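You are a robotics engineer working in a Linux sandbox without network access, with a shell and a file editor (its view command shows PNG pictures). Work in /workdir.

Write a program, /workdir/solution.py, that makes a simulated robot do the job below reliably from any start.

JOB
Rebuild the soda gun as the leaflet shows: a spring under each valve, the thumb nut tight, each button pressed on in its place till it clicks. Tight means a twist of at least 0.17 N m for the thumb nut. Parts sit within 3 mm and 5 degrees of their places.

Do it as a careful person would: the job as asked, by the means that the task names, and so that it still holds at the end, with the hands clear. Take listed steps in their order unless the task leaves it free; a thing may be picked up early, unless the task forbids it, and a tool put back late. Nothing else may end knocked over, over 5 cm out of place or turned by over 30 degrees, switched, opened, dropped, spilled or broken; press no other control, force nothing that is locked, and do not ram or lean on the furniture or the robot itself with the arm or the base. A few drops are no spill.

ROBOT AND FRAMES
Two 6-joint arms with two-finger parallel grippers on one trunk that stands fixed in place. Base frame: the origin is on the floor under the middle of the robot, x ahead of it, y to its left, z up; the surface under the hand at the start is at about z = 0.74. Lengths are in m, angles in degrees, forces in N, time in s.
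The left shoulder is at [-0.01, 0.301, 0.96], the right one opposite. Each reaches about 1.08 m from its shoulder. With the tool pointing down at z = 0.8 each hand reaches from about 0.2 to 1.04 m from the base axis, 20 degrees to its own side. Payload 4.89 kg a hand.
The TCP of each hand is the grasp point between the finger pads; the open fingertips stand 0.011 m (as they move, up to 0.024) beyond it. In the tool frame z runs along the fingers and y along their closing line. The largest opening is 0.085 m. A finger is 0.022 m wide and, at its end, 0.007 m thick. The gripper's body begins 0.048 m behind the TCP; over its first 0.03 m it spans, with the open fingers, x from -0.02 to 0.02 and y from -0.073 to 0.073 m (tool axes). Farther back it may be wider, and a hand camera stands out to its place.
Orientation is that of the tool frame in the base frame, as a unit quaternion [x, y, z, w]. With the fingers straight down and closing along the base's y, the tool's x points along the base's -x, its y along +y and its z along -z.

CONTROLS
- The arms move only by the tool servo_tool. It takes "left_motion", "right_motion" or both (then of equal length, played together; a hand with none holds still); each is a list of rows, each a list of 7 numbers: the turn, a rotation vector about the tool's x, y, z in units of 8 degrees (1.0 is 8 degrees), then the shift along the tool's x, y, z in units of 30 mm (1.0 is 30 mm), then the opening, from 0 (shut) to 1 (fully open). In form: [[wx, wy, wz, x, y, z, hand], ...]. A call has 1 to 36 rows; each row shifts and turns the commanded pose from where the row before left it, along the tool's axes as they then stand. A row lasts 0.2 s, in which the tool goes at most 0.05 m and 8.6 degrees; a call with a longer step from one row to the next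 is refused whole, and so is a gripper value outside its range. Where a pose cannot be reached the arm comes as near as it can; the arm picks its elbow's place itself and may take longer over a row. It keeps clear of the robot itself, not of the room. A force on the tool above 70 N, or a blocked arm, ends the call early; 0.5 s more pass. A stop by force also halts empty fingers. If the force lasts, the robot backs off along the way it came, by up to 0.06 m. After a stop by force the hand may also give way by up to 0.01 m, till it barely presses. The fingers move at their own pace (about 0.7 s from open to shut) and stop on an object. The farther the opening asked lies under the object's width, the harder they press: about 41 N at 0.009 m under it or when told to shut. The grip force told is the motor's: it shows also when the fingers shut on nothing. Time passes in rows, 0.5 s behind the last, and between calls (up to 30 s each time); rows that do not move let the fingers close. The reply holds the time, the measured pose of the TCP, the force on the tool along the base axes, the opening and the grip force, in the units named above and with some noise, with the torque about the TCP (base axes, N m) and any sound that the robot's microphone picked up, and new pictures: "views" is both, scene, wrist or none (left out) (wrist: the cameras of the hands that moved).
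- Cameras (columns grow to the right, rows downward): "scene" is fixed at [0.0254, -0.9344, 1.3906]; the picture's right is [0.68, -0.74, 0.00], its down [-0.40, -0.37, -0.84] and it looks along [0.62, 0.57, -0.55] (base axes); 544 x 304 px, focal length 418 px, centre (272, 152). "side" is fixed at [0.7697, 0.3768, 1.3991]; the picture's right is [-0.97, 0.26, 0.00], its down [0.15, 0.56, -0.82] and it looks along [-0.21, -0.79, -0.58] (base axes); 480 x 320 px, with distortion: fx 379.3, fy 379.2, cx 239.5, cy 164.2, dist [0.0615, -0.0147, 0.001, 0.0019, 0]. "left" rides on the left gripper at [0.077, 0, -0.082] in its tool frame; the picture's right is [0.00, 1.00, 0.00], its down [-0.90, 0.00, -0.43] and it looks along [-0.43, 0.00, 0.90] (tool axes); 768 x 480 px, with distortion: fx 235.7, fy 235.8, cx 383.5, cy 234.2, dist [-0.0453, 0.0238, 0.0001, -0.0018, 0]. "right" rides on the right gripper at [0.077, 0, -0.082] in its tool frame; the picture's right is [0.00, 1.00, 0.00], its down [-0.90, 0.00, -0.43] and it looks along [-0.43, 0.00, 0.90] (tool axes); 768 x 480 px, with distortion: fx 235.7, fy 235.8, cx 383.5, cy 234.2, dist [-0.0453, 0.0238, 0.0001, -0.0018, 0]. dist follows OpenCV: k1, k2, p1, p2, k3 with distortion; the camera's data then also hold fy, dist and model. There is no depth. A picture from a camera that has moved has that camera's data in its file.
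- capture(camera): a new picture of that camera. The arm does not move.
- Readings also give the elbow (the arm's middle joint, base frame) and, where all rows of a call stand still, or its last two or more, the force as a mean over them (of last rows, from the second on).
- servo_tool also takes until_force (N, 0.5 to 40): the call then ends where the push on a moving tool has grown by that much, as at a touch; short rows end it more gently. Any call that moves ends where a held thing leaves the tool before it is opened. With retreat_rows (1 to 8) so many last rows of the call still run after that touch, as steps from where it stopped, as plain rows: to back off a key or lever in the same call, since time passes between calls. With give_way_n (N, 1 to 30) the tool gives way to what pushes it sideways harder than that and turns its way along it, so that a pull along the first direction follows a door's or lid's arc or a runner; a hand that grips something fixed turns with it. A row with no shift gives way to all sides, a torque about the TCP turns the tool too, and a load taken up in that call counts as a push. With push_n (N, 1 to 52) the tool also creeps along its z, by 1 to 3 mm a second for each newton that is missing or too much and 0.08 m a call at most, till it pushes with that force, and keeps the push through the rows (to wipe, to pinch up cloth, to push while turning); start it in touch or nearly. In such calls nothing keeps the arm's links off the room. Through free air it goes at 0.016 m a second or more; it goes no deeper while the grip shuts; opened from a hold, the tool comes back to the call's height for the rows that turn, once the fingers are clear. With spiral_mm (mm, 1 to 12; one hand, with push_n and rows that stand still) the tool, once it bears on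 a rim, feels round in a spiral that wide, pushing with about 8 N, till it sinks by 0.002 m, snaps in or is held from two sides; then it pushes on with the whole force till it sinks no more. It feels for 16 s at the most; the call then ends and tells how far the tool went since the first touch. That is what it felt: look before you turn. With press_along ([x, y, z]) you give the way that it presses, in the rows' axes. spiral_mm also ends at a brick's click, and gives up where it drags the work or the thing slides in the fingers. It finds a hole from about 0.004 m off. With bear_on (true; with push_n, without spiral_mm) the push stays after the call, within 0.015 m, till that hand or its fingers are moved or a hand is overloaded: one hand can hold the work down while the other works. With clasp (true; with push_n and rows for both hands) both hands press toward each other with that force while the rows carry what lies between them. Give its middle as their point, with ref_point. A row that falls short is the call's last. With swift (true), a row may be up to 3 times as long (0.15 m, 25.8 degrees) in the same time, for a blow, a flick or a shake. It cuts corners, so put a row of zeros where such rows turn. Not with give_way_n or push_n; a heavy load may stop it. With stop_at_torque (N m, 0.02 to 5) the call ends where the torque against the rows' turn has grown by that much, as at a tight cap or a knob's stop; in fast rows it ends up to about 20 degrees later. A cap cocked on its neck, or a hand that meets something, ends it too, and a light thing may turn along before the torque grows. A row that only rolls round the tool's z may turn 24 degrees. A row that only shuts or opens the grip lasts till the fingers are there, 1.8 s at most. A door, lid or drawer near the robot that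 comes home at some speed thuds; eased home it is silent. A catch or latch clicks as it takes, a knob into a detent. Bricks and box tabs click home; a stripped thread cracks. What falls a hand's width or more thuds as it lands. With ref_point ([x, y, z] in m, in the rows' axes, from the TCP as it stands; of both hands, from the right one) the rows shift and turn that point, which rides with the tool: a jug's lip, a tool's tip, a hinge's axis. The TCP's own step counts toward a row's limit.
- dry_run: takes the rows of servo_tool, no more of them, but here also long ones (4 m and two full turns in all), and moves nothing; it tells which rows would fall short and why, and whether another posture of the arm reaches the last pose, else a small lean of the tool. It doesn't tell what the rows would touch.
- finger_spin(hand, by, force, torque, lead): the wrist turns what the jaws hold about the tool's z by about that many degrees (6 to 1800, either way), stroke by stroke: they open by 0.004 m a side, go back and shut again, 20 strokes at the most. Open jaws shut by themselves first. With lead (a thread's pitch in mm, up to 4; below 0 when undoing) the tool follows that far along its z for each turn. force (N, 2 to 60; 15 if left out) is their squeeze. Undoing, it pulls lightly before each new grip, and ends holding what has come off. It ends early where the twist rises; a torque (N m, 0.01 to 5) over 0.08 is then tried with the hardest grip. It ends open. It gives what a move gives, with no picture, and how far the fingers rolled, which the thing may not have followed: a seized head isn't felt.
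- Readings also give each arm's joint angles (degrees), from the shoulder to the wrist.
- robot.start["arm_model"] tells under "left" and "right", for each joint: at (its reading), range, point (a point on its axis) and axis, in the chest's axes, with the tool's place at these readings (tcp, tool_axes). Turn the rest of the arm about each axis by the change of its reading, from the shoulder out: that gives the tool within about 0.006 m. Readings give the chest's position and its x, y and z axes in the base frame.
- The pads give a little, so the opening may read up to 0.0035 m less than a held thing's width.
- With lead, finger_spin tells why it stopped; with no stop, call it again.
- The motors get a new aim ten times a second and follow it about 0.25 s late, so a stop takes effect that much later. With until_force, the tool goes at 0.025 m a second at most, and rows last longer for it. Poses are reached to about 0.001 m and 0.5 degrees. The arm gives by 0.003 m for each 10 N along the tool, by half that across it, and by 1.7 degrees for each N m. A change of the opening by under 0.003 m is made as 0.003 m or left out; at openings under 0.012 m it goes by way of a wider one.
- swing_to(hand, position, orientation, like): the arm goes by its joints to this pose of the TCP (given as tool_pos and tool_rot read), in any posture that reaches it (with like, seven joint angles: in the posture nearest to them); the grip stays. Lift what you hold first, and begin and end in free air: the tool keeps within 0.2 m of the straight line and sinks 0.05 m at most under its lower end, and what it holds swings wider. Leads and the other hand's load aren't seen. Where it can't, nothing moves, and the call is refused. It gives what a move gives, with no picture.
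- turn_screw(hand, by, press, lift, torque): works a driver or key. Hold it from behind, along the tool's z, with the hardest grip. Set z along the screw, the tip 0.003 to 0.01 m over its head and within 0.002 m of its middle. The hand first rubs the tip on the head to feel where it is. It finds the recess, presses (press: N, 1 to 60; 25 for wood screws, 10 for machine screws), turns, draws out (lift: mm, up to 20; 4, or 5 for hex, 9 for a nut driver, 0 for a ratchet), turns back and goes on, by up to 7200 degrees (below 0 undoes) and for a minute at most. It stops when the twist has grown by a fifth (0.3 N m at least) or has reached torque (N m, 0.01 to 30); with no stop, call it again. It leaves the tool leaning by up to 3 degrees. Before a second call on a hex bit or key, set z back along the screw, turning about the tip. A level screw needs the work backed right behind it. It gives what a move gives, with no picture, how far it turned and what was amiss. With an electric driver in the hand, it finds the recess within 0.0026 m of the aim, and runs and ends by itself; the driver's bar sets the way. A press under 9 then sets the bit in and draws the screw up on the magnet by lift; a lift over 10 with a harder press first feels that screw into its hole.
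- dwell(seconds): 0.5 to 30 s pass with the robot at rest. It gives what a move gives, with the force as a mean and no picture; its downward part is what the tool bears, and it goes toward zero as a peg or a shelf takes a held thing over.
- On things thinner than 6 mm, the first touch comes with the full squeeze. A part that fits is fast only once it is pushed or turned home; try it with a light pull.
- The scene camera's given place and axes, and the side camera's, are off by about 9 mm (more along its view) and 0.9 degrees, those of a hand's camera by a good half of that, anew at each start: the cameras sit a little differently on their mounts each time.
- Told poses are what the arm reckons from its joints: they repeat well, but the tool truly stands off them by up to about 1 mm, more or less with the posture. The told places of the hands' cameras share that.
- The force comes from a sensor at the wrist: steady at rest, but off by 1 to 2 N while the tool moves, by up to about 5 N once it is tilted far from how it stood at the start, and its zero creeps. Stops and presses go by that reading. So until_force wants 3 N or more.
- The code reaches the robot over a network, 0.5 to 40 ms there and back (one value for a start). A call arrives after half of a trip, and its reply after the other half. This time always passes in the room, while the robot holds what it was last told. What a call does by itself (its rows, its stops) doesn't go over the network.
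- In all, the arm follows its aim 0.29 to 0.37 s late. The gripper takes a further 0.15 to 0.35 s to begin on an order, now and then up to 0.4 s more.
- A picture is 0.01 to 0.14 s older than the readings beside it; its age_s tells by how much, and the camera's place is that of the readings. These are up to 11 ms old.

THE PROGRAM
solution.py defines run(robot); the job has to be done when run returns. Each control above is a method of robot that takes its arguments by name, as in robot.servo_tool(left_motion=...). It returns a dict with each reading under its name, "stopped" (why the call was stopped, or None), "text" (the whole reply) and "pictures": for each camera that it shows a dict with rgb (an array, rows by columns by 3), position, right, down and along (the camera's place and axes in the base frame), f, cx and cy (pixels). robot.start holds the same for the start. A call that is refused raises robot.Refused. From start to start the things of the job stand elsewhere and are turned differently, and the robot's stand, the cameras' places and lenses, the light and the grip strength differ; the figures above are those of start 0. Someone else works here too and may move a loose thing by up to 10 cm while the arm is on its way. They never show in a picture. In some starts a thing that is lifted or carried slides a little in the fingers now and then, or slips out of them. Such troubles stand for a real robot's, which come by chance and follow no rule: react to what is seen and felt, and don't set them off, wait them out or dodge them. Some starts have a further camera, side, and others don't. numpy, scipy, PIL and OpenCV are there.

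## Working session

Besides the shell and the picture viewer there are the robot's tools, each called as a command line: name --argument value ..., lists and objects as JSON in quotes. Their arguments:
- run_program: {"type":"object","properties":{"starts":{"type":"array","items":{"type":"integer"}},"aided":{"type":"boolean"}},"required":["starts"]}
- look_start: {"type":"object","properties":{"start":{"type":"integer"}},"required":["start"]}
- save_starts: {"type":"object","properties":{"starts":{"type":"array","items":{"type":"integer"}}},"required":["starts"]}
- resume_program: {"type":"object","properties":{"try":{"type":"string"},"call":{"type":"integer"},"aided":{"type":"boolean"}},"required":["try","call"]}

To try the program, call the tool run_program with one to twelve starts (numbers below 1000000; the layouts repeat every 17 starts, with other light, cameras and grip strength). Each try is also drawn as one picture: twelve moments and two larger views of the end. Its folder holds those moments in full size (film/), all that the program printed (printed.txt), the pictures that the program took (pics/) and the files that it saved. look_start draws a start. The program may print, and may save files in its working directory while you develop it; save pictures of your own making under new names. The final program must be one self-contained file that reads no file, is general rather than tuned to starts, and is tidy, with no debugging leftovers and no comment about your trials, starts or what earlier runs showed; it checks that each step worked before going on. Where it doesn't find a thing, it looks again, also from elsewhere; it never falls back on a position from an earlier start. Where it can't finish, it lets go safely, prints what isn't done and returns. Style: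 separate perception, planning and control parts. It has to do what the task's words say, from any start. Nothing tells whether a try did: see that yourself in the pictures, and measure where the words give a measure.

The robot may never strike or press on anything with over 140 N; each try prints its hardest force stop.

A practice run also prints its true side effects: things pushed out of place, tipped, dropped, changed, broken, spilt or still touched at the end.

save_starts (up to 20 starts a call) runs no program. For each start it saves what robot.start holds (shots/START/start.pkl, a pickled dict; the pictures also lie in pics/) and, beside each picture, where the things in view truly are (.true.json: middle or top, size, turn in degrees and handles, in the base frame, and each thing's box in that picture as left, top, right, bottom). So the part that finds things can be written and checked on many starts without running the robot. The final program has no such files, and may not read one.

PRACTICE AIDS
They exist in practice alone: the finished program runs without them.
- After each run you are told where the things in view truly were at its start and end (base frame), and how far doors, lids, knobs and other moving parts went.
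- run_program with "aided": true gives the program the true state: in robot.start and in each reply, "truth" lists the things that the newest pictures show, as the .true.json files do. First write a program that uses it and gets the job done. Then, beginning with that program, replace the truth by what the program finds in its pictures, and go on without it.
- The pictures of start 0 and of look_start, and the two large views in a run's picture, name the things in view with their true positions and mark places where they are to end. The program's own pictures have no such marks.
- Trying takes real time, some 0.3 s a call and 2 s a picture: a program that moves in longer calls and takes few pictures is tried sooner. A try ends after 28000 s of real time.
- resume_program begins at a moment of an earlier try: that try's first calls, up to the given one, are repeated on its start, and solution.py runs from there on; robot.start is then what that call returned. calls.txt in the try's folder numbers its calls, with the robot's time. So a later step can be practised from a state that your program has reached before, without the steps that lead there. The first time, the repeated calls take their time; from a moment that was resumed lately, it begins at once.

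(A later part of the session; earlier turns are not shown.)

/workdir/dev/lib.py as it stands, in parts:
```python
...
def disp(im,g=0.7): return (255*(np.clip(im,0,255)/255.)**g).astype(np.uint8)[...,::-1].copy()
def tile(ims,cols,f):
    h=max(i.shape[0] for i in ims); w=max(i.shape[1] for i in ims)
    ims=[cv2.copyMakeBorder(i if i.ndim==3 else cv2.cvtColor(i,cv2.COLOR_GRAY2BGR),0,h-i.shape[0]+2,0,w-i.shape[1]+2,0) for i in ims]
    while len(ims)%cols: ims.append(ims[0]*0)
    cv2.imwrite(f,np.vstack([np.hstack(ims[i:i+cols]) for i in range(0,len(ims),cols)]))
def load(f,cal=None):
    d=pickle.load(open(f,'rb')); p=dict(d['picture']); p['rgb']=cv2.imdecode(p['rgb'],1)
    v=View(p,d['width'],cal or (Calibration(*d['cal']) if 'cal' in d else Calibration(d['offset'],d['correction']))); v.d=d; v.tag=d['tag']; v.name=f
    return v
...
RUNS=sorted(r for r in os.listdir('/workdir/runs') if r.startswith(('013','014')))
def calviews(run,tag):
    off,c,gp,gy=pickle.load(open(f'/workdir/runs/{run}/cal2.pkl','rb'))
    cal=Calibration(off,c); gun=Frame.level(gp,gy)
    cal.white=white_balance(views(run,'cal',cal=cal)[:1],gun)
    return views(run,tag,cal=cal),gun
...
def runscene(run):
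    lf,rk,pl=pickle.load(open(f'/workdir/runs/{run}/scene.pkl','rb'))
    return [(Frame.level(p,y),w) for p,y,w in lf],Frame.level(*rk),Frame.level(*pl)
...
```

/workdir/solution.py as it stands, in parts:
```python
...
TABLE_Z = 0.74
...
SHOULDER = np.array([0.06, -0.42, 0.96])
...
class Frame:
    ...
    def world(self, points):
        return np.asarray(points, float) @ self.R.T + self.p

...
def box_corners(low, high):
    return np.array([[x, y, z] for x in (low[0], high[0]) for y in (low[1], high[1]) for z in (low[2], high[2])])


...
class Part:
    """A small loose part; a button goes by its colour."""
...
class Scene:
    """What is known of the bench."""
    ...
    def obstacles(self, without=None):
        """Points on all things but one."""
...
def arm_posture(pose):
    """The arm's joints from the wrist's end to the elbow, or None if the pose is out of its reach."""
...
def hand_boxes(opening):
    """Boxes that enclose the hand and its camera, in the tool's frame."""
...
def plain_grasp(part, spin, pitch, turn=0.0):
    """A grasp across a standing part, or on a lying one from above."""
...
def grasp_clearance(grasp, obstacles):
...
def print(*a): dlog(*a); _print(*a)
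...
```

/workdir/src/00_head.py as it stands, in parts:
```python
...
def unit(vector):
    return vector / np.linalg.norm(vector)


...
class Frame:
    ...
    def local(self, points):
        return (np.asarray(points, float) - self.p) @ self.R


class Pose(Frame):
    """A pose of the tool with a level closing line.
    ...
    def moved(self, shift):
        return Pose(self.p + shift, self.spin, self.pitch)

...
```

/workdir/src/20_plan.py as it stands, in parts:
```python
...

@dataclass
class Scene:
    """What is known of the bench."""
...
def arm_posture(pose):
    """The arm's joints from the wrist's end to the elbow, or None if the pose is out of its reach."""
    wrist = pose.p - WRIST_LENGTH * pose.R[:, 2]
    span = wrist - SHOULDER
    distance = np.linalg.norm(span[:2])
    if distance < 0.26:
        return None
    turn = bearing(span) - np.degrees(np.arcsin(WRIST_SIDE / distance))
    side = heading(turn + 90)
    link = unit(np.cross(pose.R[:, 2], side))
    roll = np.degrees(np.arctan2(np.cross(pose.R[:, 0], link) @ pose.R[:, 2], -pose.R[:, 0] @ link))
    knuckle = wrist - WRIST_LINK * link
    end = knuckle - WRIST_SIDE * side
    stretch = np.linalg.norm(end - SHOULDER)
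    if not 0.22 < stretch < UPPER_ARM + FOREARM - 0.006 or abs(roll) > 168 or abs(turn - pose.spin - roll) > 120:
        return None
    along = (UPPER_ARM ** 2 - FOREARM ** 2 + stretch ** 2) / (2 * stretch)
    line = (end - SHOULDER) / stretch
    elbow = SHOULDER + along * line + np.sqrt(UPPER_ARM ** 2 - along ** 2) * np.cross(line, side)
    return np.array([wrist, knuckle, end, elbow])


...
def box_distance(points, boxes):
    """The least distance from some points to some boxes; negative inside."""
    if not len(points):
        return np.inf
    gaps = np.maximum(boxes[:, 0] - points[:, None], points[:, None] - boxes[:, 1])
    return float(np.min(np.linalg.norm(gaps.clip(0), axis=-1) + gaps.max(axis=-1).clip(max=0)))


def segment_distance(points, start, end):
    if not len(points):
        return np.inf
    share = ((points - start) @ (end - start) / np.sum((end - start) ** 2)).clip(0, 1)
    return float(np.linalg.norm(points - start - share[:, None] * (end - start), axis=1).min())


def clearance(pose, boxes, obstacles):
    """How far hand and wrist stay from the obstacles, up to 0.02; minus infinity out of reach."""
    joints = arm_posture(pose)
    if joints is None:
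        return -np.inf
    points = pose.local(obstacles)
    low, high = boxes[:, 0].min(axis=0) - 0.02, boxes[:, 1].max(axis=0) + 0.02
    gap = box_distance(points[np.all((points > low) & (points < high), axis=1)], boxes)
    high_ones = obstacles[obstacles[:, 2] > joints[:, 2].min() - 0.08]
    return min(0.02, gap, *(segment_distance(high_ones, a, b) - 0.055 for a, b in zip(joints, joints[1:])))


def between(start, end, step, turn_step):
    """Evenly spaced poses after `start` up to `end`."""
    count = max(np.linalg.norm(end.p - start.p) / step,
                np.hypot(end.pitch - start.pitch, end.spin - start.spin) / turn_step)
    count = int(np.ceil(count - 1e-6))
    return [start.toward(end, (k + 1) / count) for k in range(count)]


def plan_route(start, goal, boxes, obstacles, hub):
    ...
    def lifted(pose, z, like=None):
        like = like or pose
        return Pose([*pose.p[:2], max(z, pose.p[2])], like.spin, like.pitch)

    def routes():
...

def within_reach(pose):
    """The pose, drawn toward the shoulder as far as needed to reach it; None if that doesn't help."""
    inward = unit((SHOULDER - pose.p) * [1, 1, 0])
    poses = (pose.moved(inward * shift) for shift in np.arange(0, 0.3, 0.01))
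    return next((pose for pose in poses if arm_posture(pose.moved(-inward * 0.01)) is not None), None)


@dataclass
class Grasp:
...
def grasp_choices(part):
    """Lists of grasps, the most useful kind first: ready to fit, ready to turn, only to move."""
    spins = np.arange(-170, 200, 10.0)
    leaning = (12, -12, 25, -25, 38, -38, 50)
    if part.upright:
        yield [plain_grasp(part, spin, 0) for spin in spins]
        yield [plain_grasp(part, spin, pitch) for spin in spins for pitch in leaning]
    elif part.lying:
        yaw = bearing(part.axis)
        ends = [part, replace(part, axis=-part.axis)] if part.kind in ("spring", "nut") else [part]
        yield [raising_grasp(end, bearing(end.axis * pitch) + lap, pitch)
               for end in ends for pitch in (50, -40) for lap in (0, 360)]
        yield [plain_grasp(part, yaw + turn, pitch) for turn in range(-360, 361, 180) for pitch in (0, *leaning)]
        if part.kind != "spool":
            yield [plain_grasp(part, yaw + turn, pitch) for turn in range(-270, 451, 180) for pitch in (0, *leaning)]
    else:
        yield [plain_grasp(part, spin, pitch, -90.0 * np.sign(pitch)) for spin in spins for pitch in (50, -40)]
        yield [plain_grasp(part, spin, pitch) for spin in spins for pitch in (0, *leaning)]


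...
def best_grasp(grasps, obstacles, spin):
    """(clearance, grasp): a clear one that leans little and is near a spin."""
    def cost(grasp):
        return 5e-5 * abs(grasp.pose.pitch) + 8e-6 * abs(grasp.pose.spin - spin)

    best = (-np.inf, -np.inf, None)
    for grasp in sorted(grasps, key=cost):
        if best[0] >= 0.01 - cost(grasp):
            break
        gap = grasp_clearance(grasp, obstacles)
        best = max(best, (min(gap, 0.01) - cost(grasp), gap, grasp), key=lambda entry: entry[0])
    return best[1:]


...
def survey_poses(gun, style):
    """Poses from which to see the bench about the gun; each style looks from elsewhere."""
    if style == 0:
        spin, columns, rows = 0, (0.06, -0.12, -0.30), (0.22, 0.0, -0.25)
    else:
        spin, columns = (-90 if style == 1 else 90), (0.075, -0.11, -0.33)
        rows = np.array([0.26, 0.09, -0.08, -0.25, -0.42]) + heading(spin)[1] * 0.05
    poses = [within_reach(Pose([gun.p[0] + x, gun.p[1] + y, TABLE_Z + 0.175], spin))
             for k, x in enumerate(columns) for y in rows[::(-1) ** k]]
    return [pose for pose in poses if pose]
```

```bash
            out.append('plate '+(g and 'u%.3f s%.0f c%.4f'%(pl.local(g.pose.p)[0],g.pose.spin,grasp_clearance(g,ob)) or 'NONE')); sc.plate=None; continue
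        for p in sorted([p for p in sc.parts if p.name==name and p.doubt<0.02],key=lambda p:np.linalg.norm(p.centre-SHOULDER)):
            look=plan_look(p.centre,0.025,sc.obstacles(),gun.yaw)
            ob=sc.obstacles(without=p); g=plan_grasp(p,ob,gun.yaw); sc.parts.remove(p)
            tag='%s%s'%(name,gun.local(p.centre)[:2].round(3))
            if look is None or g is None: out.append(tag+' look %s grasp %s'%(look is not None,g is not None)); continue
            cam=look.world(CAMERA_PLACE)-p.centre; c=grasp_clearance(g,ob)
            rs=[plan_route(a,b,hand_boxes(0.025),ob,hub) for a,b in((home,look),(look,g.hover),(g.hover,home))]
            if g.pose.pitch or not p.upright or c<0.005 or np.hypot(*cam[:2])>0.04 or None in rs:
                out.append(tag+' %s pitch %d spin %d turn %d c%.4f cam %.2f %.2f routes %s'%('up' if p.upright else 'lying',g.pose.pitch,g.pose.spin,g.turn,c,np.hypot(*cam[:2]),cam[2],[r and len(r) for r in rs]))
                if g.pose.pitch or not p.upright:
                    held=replace(p,centre=g.pose.local(p.centre),axis=p.axis@g.pose.R); pl2=plan_set_down(held,g,sc)
                    out[-1]+=' down '+(pl2 and '%s %s route %s'%(pl2[1].centre.round(3),pl2[1].axis.round(1),len(plan_route(g.hover,pl2[0].pose.moved(UP*0.03),hand_boxes(0.012),ob,hub) or [])) or 'NONE')
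    print(run,'%.0fs'%(time.time()-t0),len(sc.obstacles())); print('    '+'\n    '.join(out))
EOF
python3 dev/t16.py
```

```text
013_start1020 11s 25657
    spool[-0.09   0.013] lying pitch 50 spin 88 turn -90 c0.0037 cam 0.00 0.16 routes [3, 3, 3] down [ 0.49  -0.529  0.754] [0. 0. 1.] route 3
    plate u0.014 s5 c0.0200
013_start1021 13s 25671
    spring[ 0.119 -0.117] look True grasp False
    spring[-0.054 -0.068] up pitch 25 spin -150 turn 0 c0.0067 cam 0.00 0.16 routes [3, 1, 4] down [ 0.67  -0.599  0.748] [0. 0. 1.] route 3
    spool[-0.085 -0.029] lying pitch 50 spin 92 turn -90 c0.0053 cam 0.00 0.16 routes [3, 4, 4] down [ 0.67  -0.599  0.754] [-0.  0.  1.] route 3
    plate u0.015 s0 c0.0200
    nut[ 0.098 -0.349] up pitch -12 spin -120 turn 0 c0.0200 cam 0.00 0.16 routes [3, 4, 3] down [ 0.67  -0.599  0.748] [0. 0. 1.] route 3
013_start1022 10s 25690
    spring[-0.092  0.188] lying pitch -38 spin -20 turn 0 c0.0045 cam 0.00 0.16 routes [3, 4, 4] down [ 0.46  -0.009  0.746] [-0.9  0.3 -0. ] route 3
    plate u-0.030 s4 c0.0028
013_start1023 9s 25814
    plate u0.049 s7 c0.0049
013_start1024 9s 25884
    plate u0.014 s-4 c0.0200
013_start1025 17s 25870
    plate u0.039 s-9 c0.0073
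    green[ 0.119 -0.056] up pitch -38 spin 0 turn 0 c0.0094 cam 0.00 0.16 routes [3, 1, 4] down [ 0.65  -0.44   0.747] [-0. -0.  1.] route 3
014_start1026 10s 25811
    spring[-0.172  0.082] up pitch 12 spin -140 turn 0 c0.0102 cam 0.00 0.16 routes [3, 1, 3] down [ 0.58  -0.278  0.748] [0. 0. 1.] route 3
    spool[-0.166  0.126] up pitch -25 spin -30 turn 0 c0.0200 cam 0.00 0.14 routes [3, 5, 3] down [ 0.58  -0.278  0.754] [-0.  0.  1.] route 3
    spool[-0.174  0.197] look True grasp False
    plate u0.014 s5 c0.0200
    yellow[-0.049 -0.054] up pitch -38 spin 0 turn 0 c0.0085 cam 0.00 0.16 routes [3, 3, 3] down [ 0.58  -0.278  0.747] [-0. -0.  1.] route 3
    white[ 0.153 -0.075] up pitch 0 spin 0 turn 0 c0.0047 cam 0.00 0.16 routes [3, 1, 4]
014_start1027 9s 25575
    spring[ 0.112 -0.188] lying pitch 0 spin 2 turn 0 c0.0021 cam 0.00 0.14 routes [3, 1, 3] down [ 0.539 -0.219  0.746] [0.1 1.  0. ] route 3
    plate u0.014 s-24 c0.0153
014_start1028 8s 25426
    plate u0.014 s14 c0.0194
014_start1029 9s 25390
    plate u0.014 s26 c0.0108
014_start1030 12s 25675
    spool[-0.018  0.059] up pitch 0 spin 10 turn 0 c0.0048 cam 0.00 0.14 routes [3, 3, 3]
    plate u0.014 s29 c0.0200
014_start1031 10s 25568
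    plate u0.014 s-21 c0.0118
014_start1032 11s 25533
    plate u0.014 s7 c0.0183
014_start1033 12s 25688
    spool[0.129 0.079] up pitch 0 spin -160 turn 0 c0.0109 cam 0.03 0.14 routes [3, None, None]
    spool[0.077 0.083] up pitch 0 spin 0 turn 0 c0.0107 cam 0.00 0.14 routes [None, 1, None]
    plate u0.014 s7 c0.0188
    yellow[0.042 0.078] up pitch 0 spin -20 turn 0 c0.0060 cam 0.00 0.16 routes [None, 1, None]
    white[-0.067  0.081] up pitch -38 spin -70 turn 0 c0.0093 cam 0.00 0.16 routes [3, 3, 3] down [ 0.61  -0.299  0.747] [-0. -0.  1.] route 3
014_start1034 7s 25743
    plate u0.014 s-20 c0.0200
014_start1035 6s 25690
    spring[0.139 0.062] lying pitch 0 spin 0 turn 0 c0.0071 cam 0.00 0.16 routes [3, 3, 3] down [ 0.44  -0.208  0.746] [ 1.  -0.1 -0. ] route 3
    plate u0.015 s-7 c0.0200
014_start1036 13s 25784
    spring[ 0.101 -0.057] up pitch -38 spin 0 turn 0 c0.0101 cam 0.00 0.16 routes [3, 1, 4] down [ 0.52  -0.209  0.748] [-0. -0.  1.] route 3
    spring[-0.292  0.247] look False grasp False
    plate u0.015 s5 c0.0155
    yellow[-0.28  -0.198] look True grasp False
    white[-0.004  0.075] up pitch 0 spin -10 turn 0 c0.0060 cam 0.00 0.16 routes [None, 1, 3]
```

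```bash
cd /workdir && cat > dev/t17.py <<'EOF'
exec(open('/workdir/dev/lib.py').read())
run=RUNS[6]
gun=calviews(run,'none')[1]; lf,rack,pl=runscene(run)
cl,parts=pickle.load(open(f'/workdir/runs/{run}/parts.pkl','rb'))
sc=Scene(gun,lf,rack,pl,pl,cl,[Part(*p) for p in parts if not p[0].startswith('sp') or p[1][0]>1.0 and p[3]>0.6])
p=max(sc.parts,key=lambda p:p.centre[0]); print(p,gun.p,[(f.p,f.yaw,w) for f,w in lf],pl.p)
ob=sc.obstacles(without=p)
FOREARM=0.392+0.03
for pitch in (-30,-35,-40,-45,-50,-55,-60,40,45,50,55,60):
    row=[]
    for d in range(-30,51,10):
        spin=d if pitch<0 else (d+180 if d<14 else d-180)
        g=plain_grasp(p,spin,pitch); j=arm_posture(g.pose)
        if j is None: row.append('     --     '); continue
        low=min(g.pose.world(box_corners(*b))[:,2].min() for b in hand_boxes(0.018)[4:])-TABLE_Z
        row.append('%4.0f %3.0f %3.0f'%(np.linalg.norm(j[2]-SHOULDER)*1000,grasp_clearance(g,ob)*1000 if np.isfinite(grasp_clearance(g,ob)) else -99,low*1000))
    print(pitch,'|'.join(row))
EOF
python3 dev/t17.py; grep -A6 -i "dry" runs/005_start0/solution.py | head -20; grep -i -B1 -A3 "fall short\|posture\|dry" runs/005_start0/printed.txt | cut -c1-400 | head -20
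```

```text
Part(name='spool', centre=array([ 1.0368, -0.0437,  0.754 ]), axis=array([0., 0., 1.]), score=0.7278020681204268) [ 0.8401 -0.2182  0.825 ] [(array([ 0.9588, -0.3102,  0.74  ]), -1.0, np.float64(0.4243819111034233)), (array([1.0011, 0.3271, 0.74  ]), 0.0, np.float64(0.43457))] [ 0.8209 -0.0796  0.7588]
-30      --     |     --     | 840   1  14| 831  -3  14| 824  -9  14| 821 -10  14| 822 -15  14| 827 -18  14| 835 -18  14
-35      --     |     --     | 829   1  14| 818  -3  14| 811  -9  14| 807 -13  14| 808 -13  14| 813 -17  14| 822 -19  14
-40      --     | 836  -0  14| 820   2  14| 808  -3  14| 799  -9  14| 796 -12  14| 796 -13  14| 802 -19  14| 811 -20  14
-45      --     | 830  -3  14| 813 -12  14| 800 -21  14| 791 -23  14| 786 -22  14| 787 -21  14| 793 -17  14| 803 -18  14
-50      --     | 827  -4  11| 809 -26  11| 794 -43  11| 784 -43  11| 779 -44  11| 780 -43  11| 786 -40  11| 797 -34  11
-55      --     | 827  -3  -2| 807 -32  -2| 791 -45  -2| 780 -45  -2| 775 -46  -2| 776 -51  -2| 782 -54  -2| 794 -54  -2
-60      --     | 829 -11 -14| 808 -31 -14| 791 -45 -14| 779 -44 -14| 773 -54 -14| 774 -54 -14| 782 -55 -14| 794 -53 -14
40      --     | 836  10  14| 820   2  14| 808  -3  14|     --     |     --     | 796 -13  14| 802 -19  14| 811 -20  14
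45      --     | 830  10  14| 813 -12  14|     --     |     --     |     --     | 787 -21  14| 793 -17  14| 803 -18  14
50      --     | 827   2  14| 809 -26  14|     --     |     --     |     --     | 780 -43  14| 786 -40  14| 797 -34  14
55      --     | 827  -2  13| 807 -32  13|     --     |     --     |     --     | 776 -51  13| 782 -54  13| 794 -54  13
60      --     | 829 -11  13| 808 -31  13|     --     |     --     |     --     |     --     | 782 -55  13| 794 -53  13
```

```bash
cd /workdir && python3 - <<'EOF'
s=open('src/20_plan.py').read()
s=s.replace("    return np.array([wrist, knuckle, end, elbow])\n","    return np.array([[wrist - 0.025 * pose.R[:, 2], wrist], [wrist, knuckle - 0.025 * link],\n                     [knuckle, end - 0.02 * side], [end, elbow]])\n")
s=s.replace('"""The arm\'s joints from the wrist\'s end to the elbow, or None if the pose is out of its reach."""','"""The middle lines of wrist and forearm, or None if the pose is out of the arm\'s reach."""')
s=s.replace("not 0.22 < stretch","not 0.17 < stretch")
s=s.replace('''    joints = arm_posture(pose)
    if joints is None:''','''    links = arm_posture(pose)
    if links is None:''')
s=s.replace('''joints[:, 2].min() - 0.08]
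    return min(0.02, gap, *(segment_distance(high_ones, a, b) - 0.055 for a, b in zip(joints, joints[1:])))''','''links[..., 2].min() - 0.07]
    return min(0.02, gap, *(segment_distance(high_ones, *link) - 0.045 for link in links))''')
s=s.replace('''        return Pose([*pose.p[:2], max(z, pose.p[2])], like.spin, like.pitch)
''','''        return within_reach(Pose([*pose.p[:2], max(z, pose.p[2])], like.spin, like.pitch))
''')
a=s.index('def within_reach'); b=s.index('@dataclass\nclass Grasp')
s=s[:a]+s[b:]
s=s.replace('''def between(''','''def within_reach(pose):
    """The pose, drawn toward the shoulder as far as is needed to reach it."""
    inward = unit((SHOULDER - pose.p) * [1, 1, 0])
    poses = (pose.moved(inward * shift) for shift in np.arange(0, 0.3, 0.004))
    return next((pose for pose in poses if arm_posture(pose) is not None), pose)


def between(''')
s=s.replace("    return [pose for pose in poses if pose]\n","    return [pose for pose in poses if arm_posture(pose) is not None]\n")
s=s.replace("leaning = (12, -12, 25, -25, 38, -38, 50)","leaning = (10, -10, 20, -20, 30, -30, 40, -40)")
s=s.replace("return 5e-5 * abs(grasp.pose.pitch) + 8e-6","return 1e-4 * abs(grasp.pose.pitch) + 8e-6")
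s=s.replace('''        if best[0] >= 0.01 - cost(grasp):
            break
        gap = grasp_clearance(grasp, obstacles)
        best = max(best, (min(gap, 0.01) - cost(grasp), gap, grasp), key=lambda entry: entry[0])''','''        if best[0] >= 0.009 - cost(grasp):
            break
        gap = grasp_clearance(grasp, obstacles)
        worth = min(gap, 0.009, 3 * gap - 0.007) - cost(grasp)
        best = max(best, (worth, gap, grasp), key=lambda entry: entry[0])''')
open('src/20_plan.py','w').write(s)
EOF
python3 dev/t16.py 1 5 6 13 16
```

```text
013_start1021 15s 25671
    spring[ 0.119 -0.117] look True grasp False
    spring[-0.054 -0.068] up pitch 20 spin -150 turn 0 c0.0072 cam 0.00 0.16 routes [3, 1, 4] down [ 0.67  -0.599  0.748] [-0. -0.  1.] route 3
    spool[-0.085 -0.029] lying pitch 50 spin 92 turn -90 c0.0053 cam 0.00 0.16 routes [3, 4, 4] down [ 0.67  -0.599  0.754] [-0.  0.  1.] route 3
    plate u0.015 s0 c0.0200
013_start1025 13s 25870
    plate u0.039 s-9 c0.0073
    green[ 0.119 -0.056] up pitch -30 spin 0 turn 0 c0.0082 cam 0.00 0.16 routes [3, 1, 4] down [ 0.65  -0.44   0.747] [ 0. -0.  1.] route 3
014_start1026 10s 25811
    spring[-0.172  0.082] up pitch 10 spin -140 turn 0 c0.0105 cam 0.00 0.16 routes [3, 1, 3] down [ 0.58  -0.278  0.748] [-0. -0.  1.] route 3
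    spool[-0.166  0.126] up pitch 20 spin -150 turn 0 c0.0123 cam 0.00 0.14 routes [3, 1, 4] down [ 0.58  -0.278  0.754] [-0. -0.  1.] route 3
    spool[-0.174  0.197] look True grasp False
    plate u0.014 s5 c0.0200
    yellow[-0.049 -0.054] up pitch -40 spin 0 turn 0 c0.0087 cam 0.00 0.16 routes [3, 3, 3] down [ 0.58  -0.278  0.747] [-0. -0.  1.] route 3
    white[ 0.153 -0.075] up pitch 0 spin 0 turn 0 c0.0047 cam 0.00 0.16 routes [3, 1, 4]
014_start1033 11s 25688
    plate u0.014 s7 c0.0188
    white[-0.067  0.081] up pitch -10 spin 0 turn 0 c0.0109 cam 0.00 0.16 routes [3, 1, 4] down [ 0.61  -0.299  0.747] [ 0. -0.  1.] route 3
014_start1036 19s 25784
    spring[ 0.101 -0.057] up pitch -30 spin 0 turn 0 c0.0088 cam 0.00 0.16 routes [3, 1, 4] down [ 0.52  -0.209  0.748] [ 0. -0.  1.] route 3
    spring[-0.292  0.247] look False grasp False
    plate u0.015 s5 c0.0155
    yellow[-0.28  -0.198] look True grasp False
```

```bash
cd /workdir && cat > dev/t17.py <<'EOF'
exec(open('/workdir/dev/lib.py').read())
run=RUNS[6]
gun=calviews(run,'none')[1]; lf,rack,pl=runscene(run)
cl,parts=pickle.load(open(f'/workdir/runs/{run}/parts.pkl','rb'))
sc=Scene(gun,lf,rack,pl,pl,cl,[Part(*p) for p in parts if not p[0].startswith('sp') or p[1][0]>1.0 and p[3]>0.6])
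p=max(sc.parts,key=lambda p:p.centre[0])
ob=sc.obstacles(without=p)
for pitch,spin in ((-40,-5),(-40,0),(-40,5),(-35,10),(-40,10),(40,175),(45,170)):
    g=plain_grasp(p,spin,pitch); L=arm_posture(g.pose)
    if L is None: print(pitch,spin,'unreach'); continue
    q=g.pose.local(ob); B=hand_boxes(0.018)
    d=[box_distance(q,b[None]) for b in B]; k=np.argmin(d)
    dd=[box_distance(x[None],B[k][None]) for x in q]
    print(pitch,spin,'box',k,round(d[k],4),ob[np.argmin(dd)],[round(segment_distance(ob,*l)-0.045,3) for l in L])
ims=[]
sv=calviews(run,'wide')[0]
tile([disp(sv[0].rgb)[::-1,::-1]],1,'/tmp/a.png')
EOF
python3 dev/t17.py
```

```text
-40 -5 unreach
-40 0 box 8 -0.0029 [ 1.001  -0.0977  0.8067] [0.138, 0.079, 0.01, 0.01]
-40 5 box 8 -0.006 [ 1.001  -0.0977  0.8067] [0.128, 0.067, 0.009, 0.009]
-35 10 box 8 -0.0095 [ 1.0033 -0.0978  0.8104] [0.131, 0.066, 0.029, 0.029]
-40 10 box 8 -0.0095 [ 1.0033 -0.0978  0.8104] [0.117, 0.057, 0.009, 0.009]
40 175 unreach
45 170 unreach
```

View /tmp/a.png

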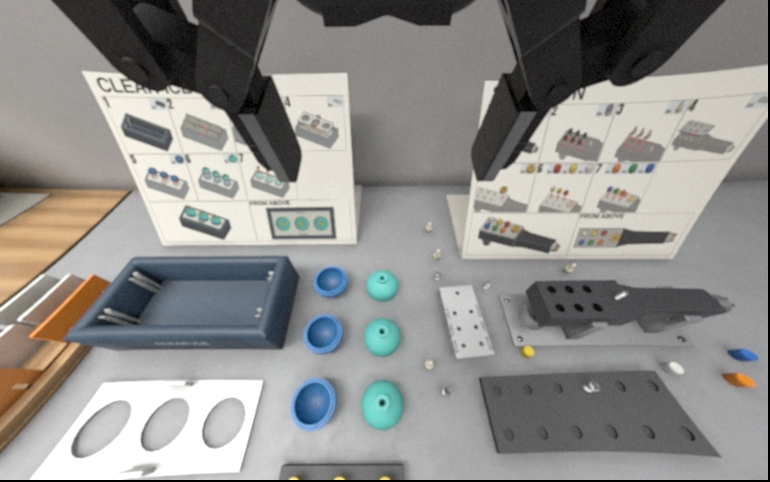

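```bash
cd /workdir; ls; wc -l src/* dev/*; cat src/00_head.py
```

```text
__pycache__
dev
pics
runs
shots
solution.py
src
start0
   137 src/00_head.py
   217 src/10_view.py
   119 src/12_scene.py
   212 src/14_parts.py
   396 src/20_plan.py
   119 src/30_arm.py
   388 src/40_job.py
    32 dev/base.py
    38 dev/cam0.py
    23 dev/e1.py
    29 dev/e10.py
    37 dev/e2.py
    43 dev/e3.py
    17 dev/e4.py
    49 dev/e5.py
    37 dev/e6.py
     8 dev/e7.py
    15 dev/e8.py
    32 dev/e9.py
    47 dev/lib.py
    71 dev/log.py
     2 dev/mk.sh
    21 dev/mont.py
    10 dev/recal.py
    12 dev/t1.py
    11 dev/t10.py
    15 dev/t11.py
    21 dev/t12.py
    43 dev/t13.py
    15 dev/t14.py
    19 dev/t15.py
    27 dev/t16.py
    17 dev/t17.py
     7 dev/t2.py
    11 dev/t3.py
     8 dev/t4.py
    14 dev/t5.py
    14 dev/t6.py
    16 dev/t7.py
    12 dev/t8.py
    10 dev/t9.py
  2371 total
"""Rebuild the soda gun with the right arm and its hand camera.

The file has four parts: the dimensions of the things, perception (pictures to
poses), planning (reach, clearance, routes, grasps) and control (the arm and the
steps of the leaflet).  Lengths are in metres, angles in degrees.
"""
from dataclasses import dataclass, field, replace
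from functools import cached_property, partial

import cv2
import numpy as np
from scipy import ndimage as ndi
from scipy.optimize import least_squares
from scipy.spatial import cKDTree
from scipy.spatial.transform import Rotation

# ======================================================================
# Dimensions
# ======================================================================
UP = np.array([0.0, 0.0, 1.0])
TABLE_Z = 0.74

# The gun's frame: origin on its top face amid the bores, x toward the handle, z up.
GUN_HEIGHT = 0.085
BORES = np.array([[x, y, 0.0] for y in (0.014, -0.014) for x in (0.026, 0.0, -0.026)])
BORE_RADIUS = 0.0066
STUD = np.array([0.061, 0.0, 0.0])
STUD_HEIGHT = 0.017
GUN_BOXES = [((-0.045, -0.030, -0.085), (0.078, 0.030, 0.0)),        # head and nozzle
             ((0.078, -0.024, -0.085), (0.212, 0.024, 0.0)),         # handle
             ((0.018, -0.038, -0.085), (0.042, 0.038, -0.008)),      # front fork of the stand
             ((0.150, -0.029, -0.085), (0.178, 0.029, -0.008)),      # rear fork
             ((0.057, -0.004, 0.0), (0.065, 0.004, STUD_HEIGHT))]    # stud
GUN_FOOT = ((-0.064, -0.044, -0.085), (0.212, 0.044, -0.080))
GUN_FITTINGS = ((-0.034, -0.022, 0.0), (0.074, 0.022, 0.022))

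# The plate's frame is the gun's once the plate is on; its origin is on its top face.
PLATE_HOLES = np.vstack([BORES, STUD])
PLATE_HOLE_RADIUS = 0.0036
PLATE_ENDS = (-0.044, 0.073)
PLATE_WIDTH = 0.058
PLATE_THICKNESS = 0.005
PLATE_REST = 0.014

# The small parts as stacks of cylinders (radius, from, to) along their axes.
SHAPES = {"spring": [(0.006, 0.0, 0.016)],
          "spool": [(0.006, 0.0, 0.013), (0.003, 0.013, 0.028)],
          "nut": [(0.0125, 0.0, 0.016)],
          "button": [(0.008, 0.0, 0.014)]}
# The buttons in the order of BORES, as on the leaflet.
BUTTONS = ("red", "yellow", "white", "orange", "green", "blue")
BUTTON_HUES = {"red": 2.0, "orange": 25.0, "yellow": 48.0, "green": 129.0, "blue": 220.0}

LEAFLET_LEAN = 57.0

# The rack's frame: origin amid its top face, x along it.
RACK_SIZE = (0.253, 0.084, 0.012)
RACK_BOX = (-np.array(RACK_SIZE) * [0.5, 0.5, 1], np.array(RACK_SIZE) * [0.5, 0.5, 0])
DIMPLES = np.array([[0.044 * (k - 2.5), y, -0.004] for k in range(6) for y in (-0.024, 0.024)])

# The hand, in the tool's frame.
CAMERA_PLACE = np.array([0.0768, 0.0, -0.0817])
CAMERA_AXES = np.array([[0.0, -0.9029, -0.4298], [1.0, 0.0, 0.0], [0.0, -0.4298, 0.9029]])
MAX_OPENING = 0.085
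PAD_HALF_WIDTH = 0.011

# The right arm, in the base frame.
SHOULDER = np.array([0.06, -0.42, 0.96])
UPPER_ARM, FOREARM = 0.425, 0.392
WRIST_SIDE, WRIST_LINK, WRIST_LENGTH = 0.134, 0.0997, 0.242


def fingertip(opening):
    """How far the fingertips stand beyond the TCP: the fingers swing on 57.5 mm links."""
    return np.sqrt(0.0575 ** 2 - (opening / 2 - 0.0055) ** 2) - 0.0334


def unit(vector):
    return vector / np.linalg.norm(vector)


def heading(yaw):
    return np.array([np.cos(np.radians(yaw)), np.sin(np.radians(yaw)), 0.0])


def bearing(vector):
    return float(np.degrees(np.arctan2(vector[1], vector[0])))


def wrap(angle):
    return (angle + 180.0) % 360.0 - 180.0


def turn_about(axis, angle):
    return Rotation.from_rotvec(np.radians(angle) * np.asarray(axis, float)).as_matrix()


class Frame:
    """A rigid frame: axes in the columns of R, origin at p."""

    def __init__(self, R, p):
        self.R, self.p = np.array(R, float), np.array(p, float)

    @classmethod
    def level(cls, p, yaw):
        return cls(turn_about(UP, yaw), p)

    @property
    def yaw(self):
        return bearing(self.R[:, 0])

    def world(self, points):
        return np.asarray(points, float) @ self.R.T + self.p

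    def local(self, points):
        return (np.asarray(points, float) - self.p) @ self.R


class Pose(Frame):
    """A pose of the tool with a level closing line.

    At yaw 0 the camera is on the robot's side of the hand; a positive pitch
    leans the hand so that the camera rises.
    """

    def __init__(self, p, spin=0.0, pitch=0.0):
        self.spin, self.pitch = float(spin), float(pitch)
        super().__init__(turn_about(UP, spin) @ turn_about((0, 1, 0), 180.0 + pitch), p)

    def moved(self, shift):
        return Pose(self.p + shift, self.spin, self.pitch)

    def toward(self, other, share):
        return Pose(self.p + share * (other.p - self.p), self.spin + share * (other.spin - self.spin),
                    self.pitch + share * (other.pitch - self.pitch))
```

```bash
cd /workdir; cat src/30_arm.py; cat dev/log.py; cat dev/mk.sh
```

```text
# ======================================================================
# Control
# ======================================================================
class Unfinished(Exception):
    """The job cannot go on."""


class Setback(Exception):
    """A move went wrong; the step can be tried again."""


class Dropped(Setback):
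    """The held thing has left the fingers."""


class Arm:
    """The right arm: keeps track of the commanded pose and turns poses into servo rows."""

    def __init__(self, robot):
        self.robot, self.reading = robot, robot.start
        self.calibration = Calibration()
        self.opening = MAX_OPENING
        self.held_width = None
        self.adopt_measured_pose()

    position = property(lambda self: np.array(self.reading["right_tool_pos"]))
    width = property(lambda self: self.reading["right_width"])
    stopped = property(lambda self: self.reading["stopped"])
    heard = property(lambda self: self.reading.get("heard") or "")

    def adopt_measured_pose(self):
        """Take the measured pose for the commanded one, after the robot has moved the latter by itself."""
        self.commanded = Frame(Rotation.from_quat(self.reading["right_tool_rot"]).as_matrix(), self.position)
        joints, (_, closing, along) = self.reading["right_joint angles"], self.commanded.R.T
        spin = joints[0] - joints[-1] + wrap(bearing(closing) - 90 - joints[0] + joints[-1])
        self.pose = Pose(self.position, spin, np.degrees(np.arctan2(-along @ heading(spin), -along[2])))
        self.exact = False

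    def swing(self, pose):
        """Go to a pose by the joints; this makes the commanded pose exactly known."""
        self.reading = self.robot.swing_to(hand="right", position=pose.p.tolist(),
                                           orientation=Rotation.from_matrix(pose.R).as_quat().tolist(),
                                           like=self.reading["right_joint angles"])
        self.pose = self.commanded = pose
        self.exact = True
        if self.stopped:
            self.adopt_measured_pose()
        self.check_hold()

    def play(self, poses, **options):
        """Go through poses, one to a row; False if the move was stopped."""
        if self.commanded is not self.pose:
            poses = [self.pose] + poses
        for first in range(0, len(poses), 36):
            path = [self.commanded] + poses[first:first + 36]
            rows = [[*(Rotation.from_matrix(a.R.T @ b.R).as_rotvec(degrees=True) / 8).tolist(),
                     *(a.local(b.p) / 0.03).tolist(), self.opening / MAX_OPENING] for a, b in zip(path, path[1:])]
            self.reading = self.robot.servo_tool(right_motion=rows, **options)
            self.pose = self.commanded = path[-1]
            if self.stopped:
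                self.adopt_measured_pose()
                break
        self.check_hold()
        return not self.stopped

    def check_hold(self):
        if self.held_width and self.width < self.held_width - 0.004:
            self.held_width = None
            raise Dropped

    def follow(self, waypoints):
        """Go through free air along straight lines, and come to rest."""
        poses = []
        for start, end in zip([self.pose] + waypoints, waypoints):
            leg = between(start, end, 0.04 if np.linalg.norm((end.p - start.p)[:2]) > 0.06 else 0.025, 8)
            poses += leg + leg[-1:]
        goal = waypoints[-1]
        if not self.play(poses + [goal]):
            raise Setback("the arm was stopped on its way")
        miss = np.linalg.norm(self.position - goal.p)
        if miss > 0.012:
            self.adopt_measured_pose()
            raise Setback("the arm fell short")
        if miss > 0.0015 or not self.exact:
            self.swing(goal)

    def shift(self, vector):
        """A short straight move away from the work."""
        self.play(between(self.pose, self.pose.moved(vector), 0.012, 8))

    def probe(self, goal, slow=0.008, force=4.0, step=0.002):
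        """Go toward a pose, slowly over the last stretch, till something is touched; returns what is left."""
        distance = np.linalg.norm(goal.p - self.pose.p)
        near = self.pose.toward(goal, max(0.0, 1 - slow / distance))
        self.play(between(self.pose, near, 0.005, 8) + between(near, goal, step, 8), until_force=force)
        return float(np.linalg.norm(goal.p - self.position))

    def feel_for_hole(self, millimetres):
        self.play([self.pose] * 2, push_n=4, spiral_mm=millimetres)
        self.adopt_measured_pose()

    def grip(self, opening):
        self.opening, self.held_width = opening, None
        self.play([self.pose])
        return self.width

    def screw(self, by, torque):
        """Turn a held nut stroke by stroke; True if the twist stopped it. The fingers end open."""
        self.held_width = None
        self.reading = self.robot.finger_spin(hand="right", by=by, force=15, torque=torque, lead=np.sign(by) * 1.0)
        self.opening = self.width
        self.adopt_measured_pose()
        return bool(self.stopped)

    def look(self):
        picture = self.robot.capture(camera="right")["pictures"]["right"]
        return View(picture, self.width, self.calibration)

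# ---- dev logging ----
import pickle as _pk, time as _tm, sys as _sys, traceback as _tb
np.set_printoptions(precision=4,suppress=True,linewidth=220)
_logf=open('log.txt','a'); _print=print
def dlog(*a): _print(*a,file=_logf,flush=True)
def print(*a): dlog(*a); _print(*a)
class _Spy:
    def __init__(s,robot):
        s.r=robot; s.start=robot.start; s.Refused=robot.Refused; s.n=0; s.last=robot.start; s.tag=''; s.truth=None
    def __getattr__(s,name):
        f=getattr(s.r,name)
        def call(**kw):
            rep=f(**kw); s.n+=1; s.truth=rep.get('truth')
            if 'right_tool_pos' in rep:
                s.last=rep
                o={k:v for k,v in kw.items() if 'motion' not in k and k not in('like','orientation','hand','position')}
                dlog('  #%d %s%s %s t%.1f p%s F%s w%.4f f%.0f'%(s.n,name[:5],len(kw.get('right_motion',[])) or '',o or '',rep['clock'],rep['right_tool_pos'],rep['right_wrist_force'],rep['right_width'],rep['right_finger_force']),
                  {k:v for k,v in rep.items() if v is not None and k not in('text','pictures','clock','truth','chest position','chest axes') and not k.startswith(('left','right','stopped in'))} or '')
                first=rep['text'].split('\n')[0]
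                if not first.startswith('clock') and not rep['stopped']: dlog('     TEXT',first[:400])
            return rep
        return call
_look=Arm.look
def _logged(self,*a,**k):
    v=_look(self,*a,**k); r=self.robot
    f=_sys._getframe(1); tag=f.f_code.co_name
    if tag in('look_at','look_and_centre'): f=f.f_back; tag=f.f_code.co_name
    if tag=='inspect': p=f.f_locals['part']; tag+=' %s %.4f %.4f %.4f'%(p.name,*p.centre)
    dlog('  #%d look %s'%(r.n,tag))
    pic=dict(v.picture); pic['rgb']=cv2.imencode('.png',np.asarray(pic['rgb'],np.uint8))[1]
    _pk.dump(dict(picture=pic,width=v.opening,cal=(self.calibration.offset,self.calibration.mount,self.calibration.white),tag=tag,truth=r.truth,reading={k:x for k,x in r.last.items() if k not in('pictures','text')},pose=(self.pose.p,self.pose.spin,self.pose.pitch),scene=_dump_scene()),open('v%04d.pkl'%r.n,'wb'))
    return v
Arm.look=_logged
_A=[]
def _dump_scene():
    s=_A and _A[0].hands.scene
    if not s: return None
    fr=lambda f: f and (f.p,f.yaw)
    return dict(gun=fr(s.gun),leaflets=[(fr(f),w) for f,w in s.leaflets],rack=fr(s.rack),rest=fr(s.rest),plate=fr(s.plate),clutter=s.clutter.astype(np.float32),parts=[(p.name,p.centre,p.axis,p.score) for p in s.parts])
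def _show(x):
    if isinstance(x,Part): return '%s%s%s %.2f'%(x.name,x.centre,'' if x.upright else ' axis%s'%x.axis.round(2),x.score)
    if isinstance(x,Grasp): return 'Grasp(%s w%.3f turn%.0f)'%(_show(x.pose),x.width,x.turn)
    if isinstance(x,Pose): return '%s s%.0f p%.0f'%(x.p,x.spin,x.pitch)
    if isinstance(x,Frame): return '%s y%.1f'%(x.p,x.yaw)
    if isinstance(x,(tuple,list)): return '('+', '.join(_show(y) for y in x[:8])+')'
    if isinstance(x,float): return '%.4f'%x
    if isinstance(x,np.ndarray) and x.size>8 or isinstance(x,(View,Scene,Handler,Assembler,Arm)): return '.'
    return str(x)
def _trace(owner,name,args=True):
    f=globals()[name] if owner is None else getattr(owner,name)
    def g(*a,**k):
        t=_tm.process_time()
        try: r=f(*a,**k)
        except Exception as e:
            dlog('EXC',name,type(e).__name__,e); raise
        dlog('>',name,_show(a) if args else '','->',_show(r),'%.1fs'%(_tm.process_time()-t)); return r
    if owner is None: globals()[name]=g
    else: setattr(owner,name,g)
for _n in('inspect','take','set_down','make_room','survey'): _trace(Handler,_n)
for _n in [n for n in vars(Assembler) if n.startswith('fit_')]+['lower','top_height','press']: _trace(Assembler,_n,_n.startswith('fit'))
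for _n in('plan_grasp','plan_plate_grasp','find_plate','refit_plate','calibrate','find_rack','find_leaflets'): _trace(None,_n,False)
_init=Assembler.__init__
def _init2(self,robot): _init(self,robot); _A.append(self)
Assembler.__init__=_init2
_run=run
def run(robot):
    spy=_Spy(robot); t=_tm.time()
    try: _run(spy)
    except Exception: print(_tb.format_exc()[-900:])
    dlog('END calls %d clock %.0f real %.0f cpu %.0f'%(spy.n,spy.last['clock'],_tm.time()-t,_tm.process_time()))
#!/bin/bash
cd /workdir; cat src/[0-9]*.py dev/log.py "$@" > solution.py; python3 -m py_compile solution.py
```

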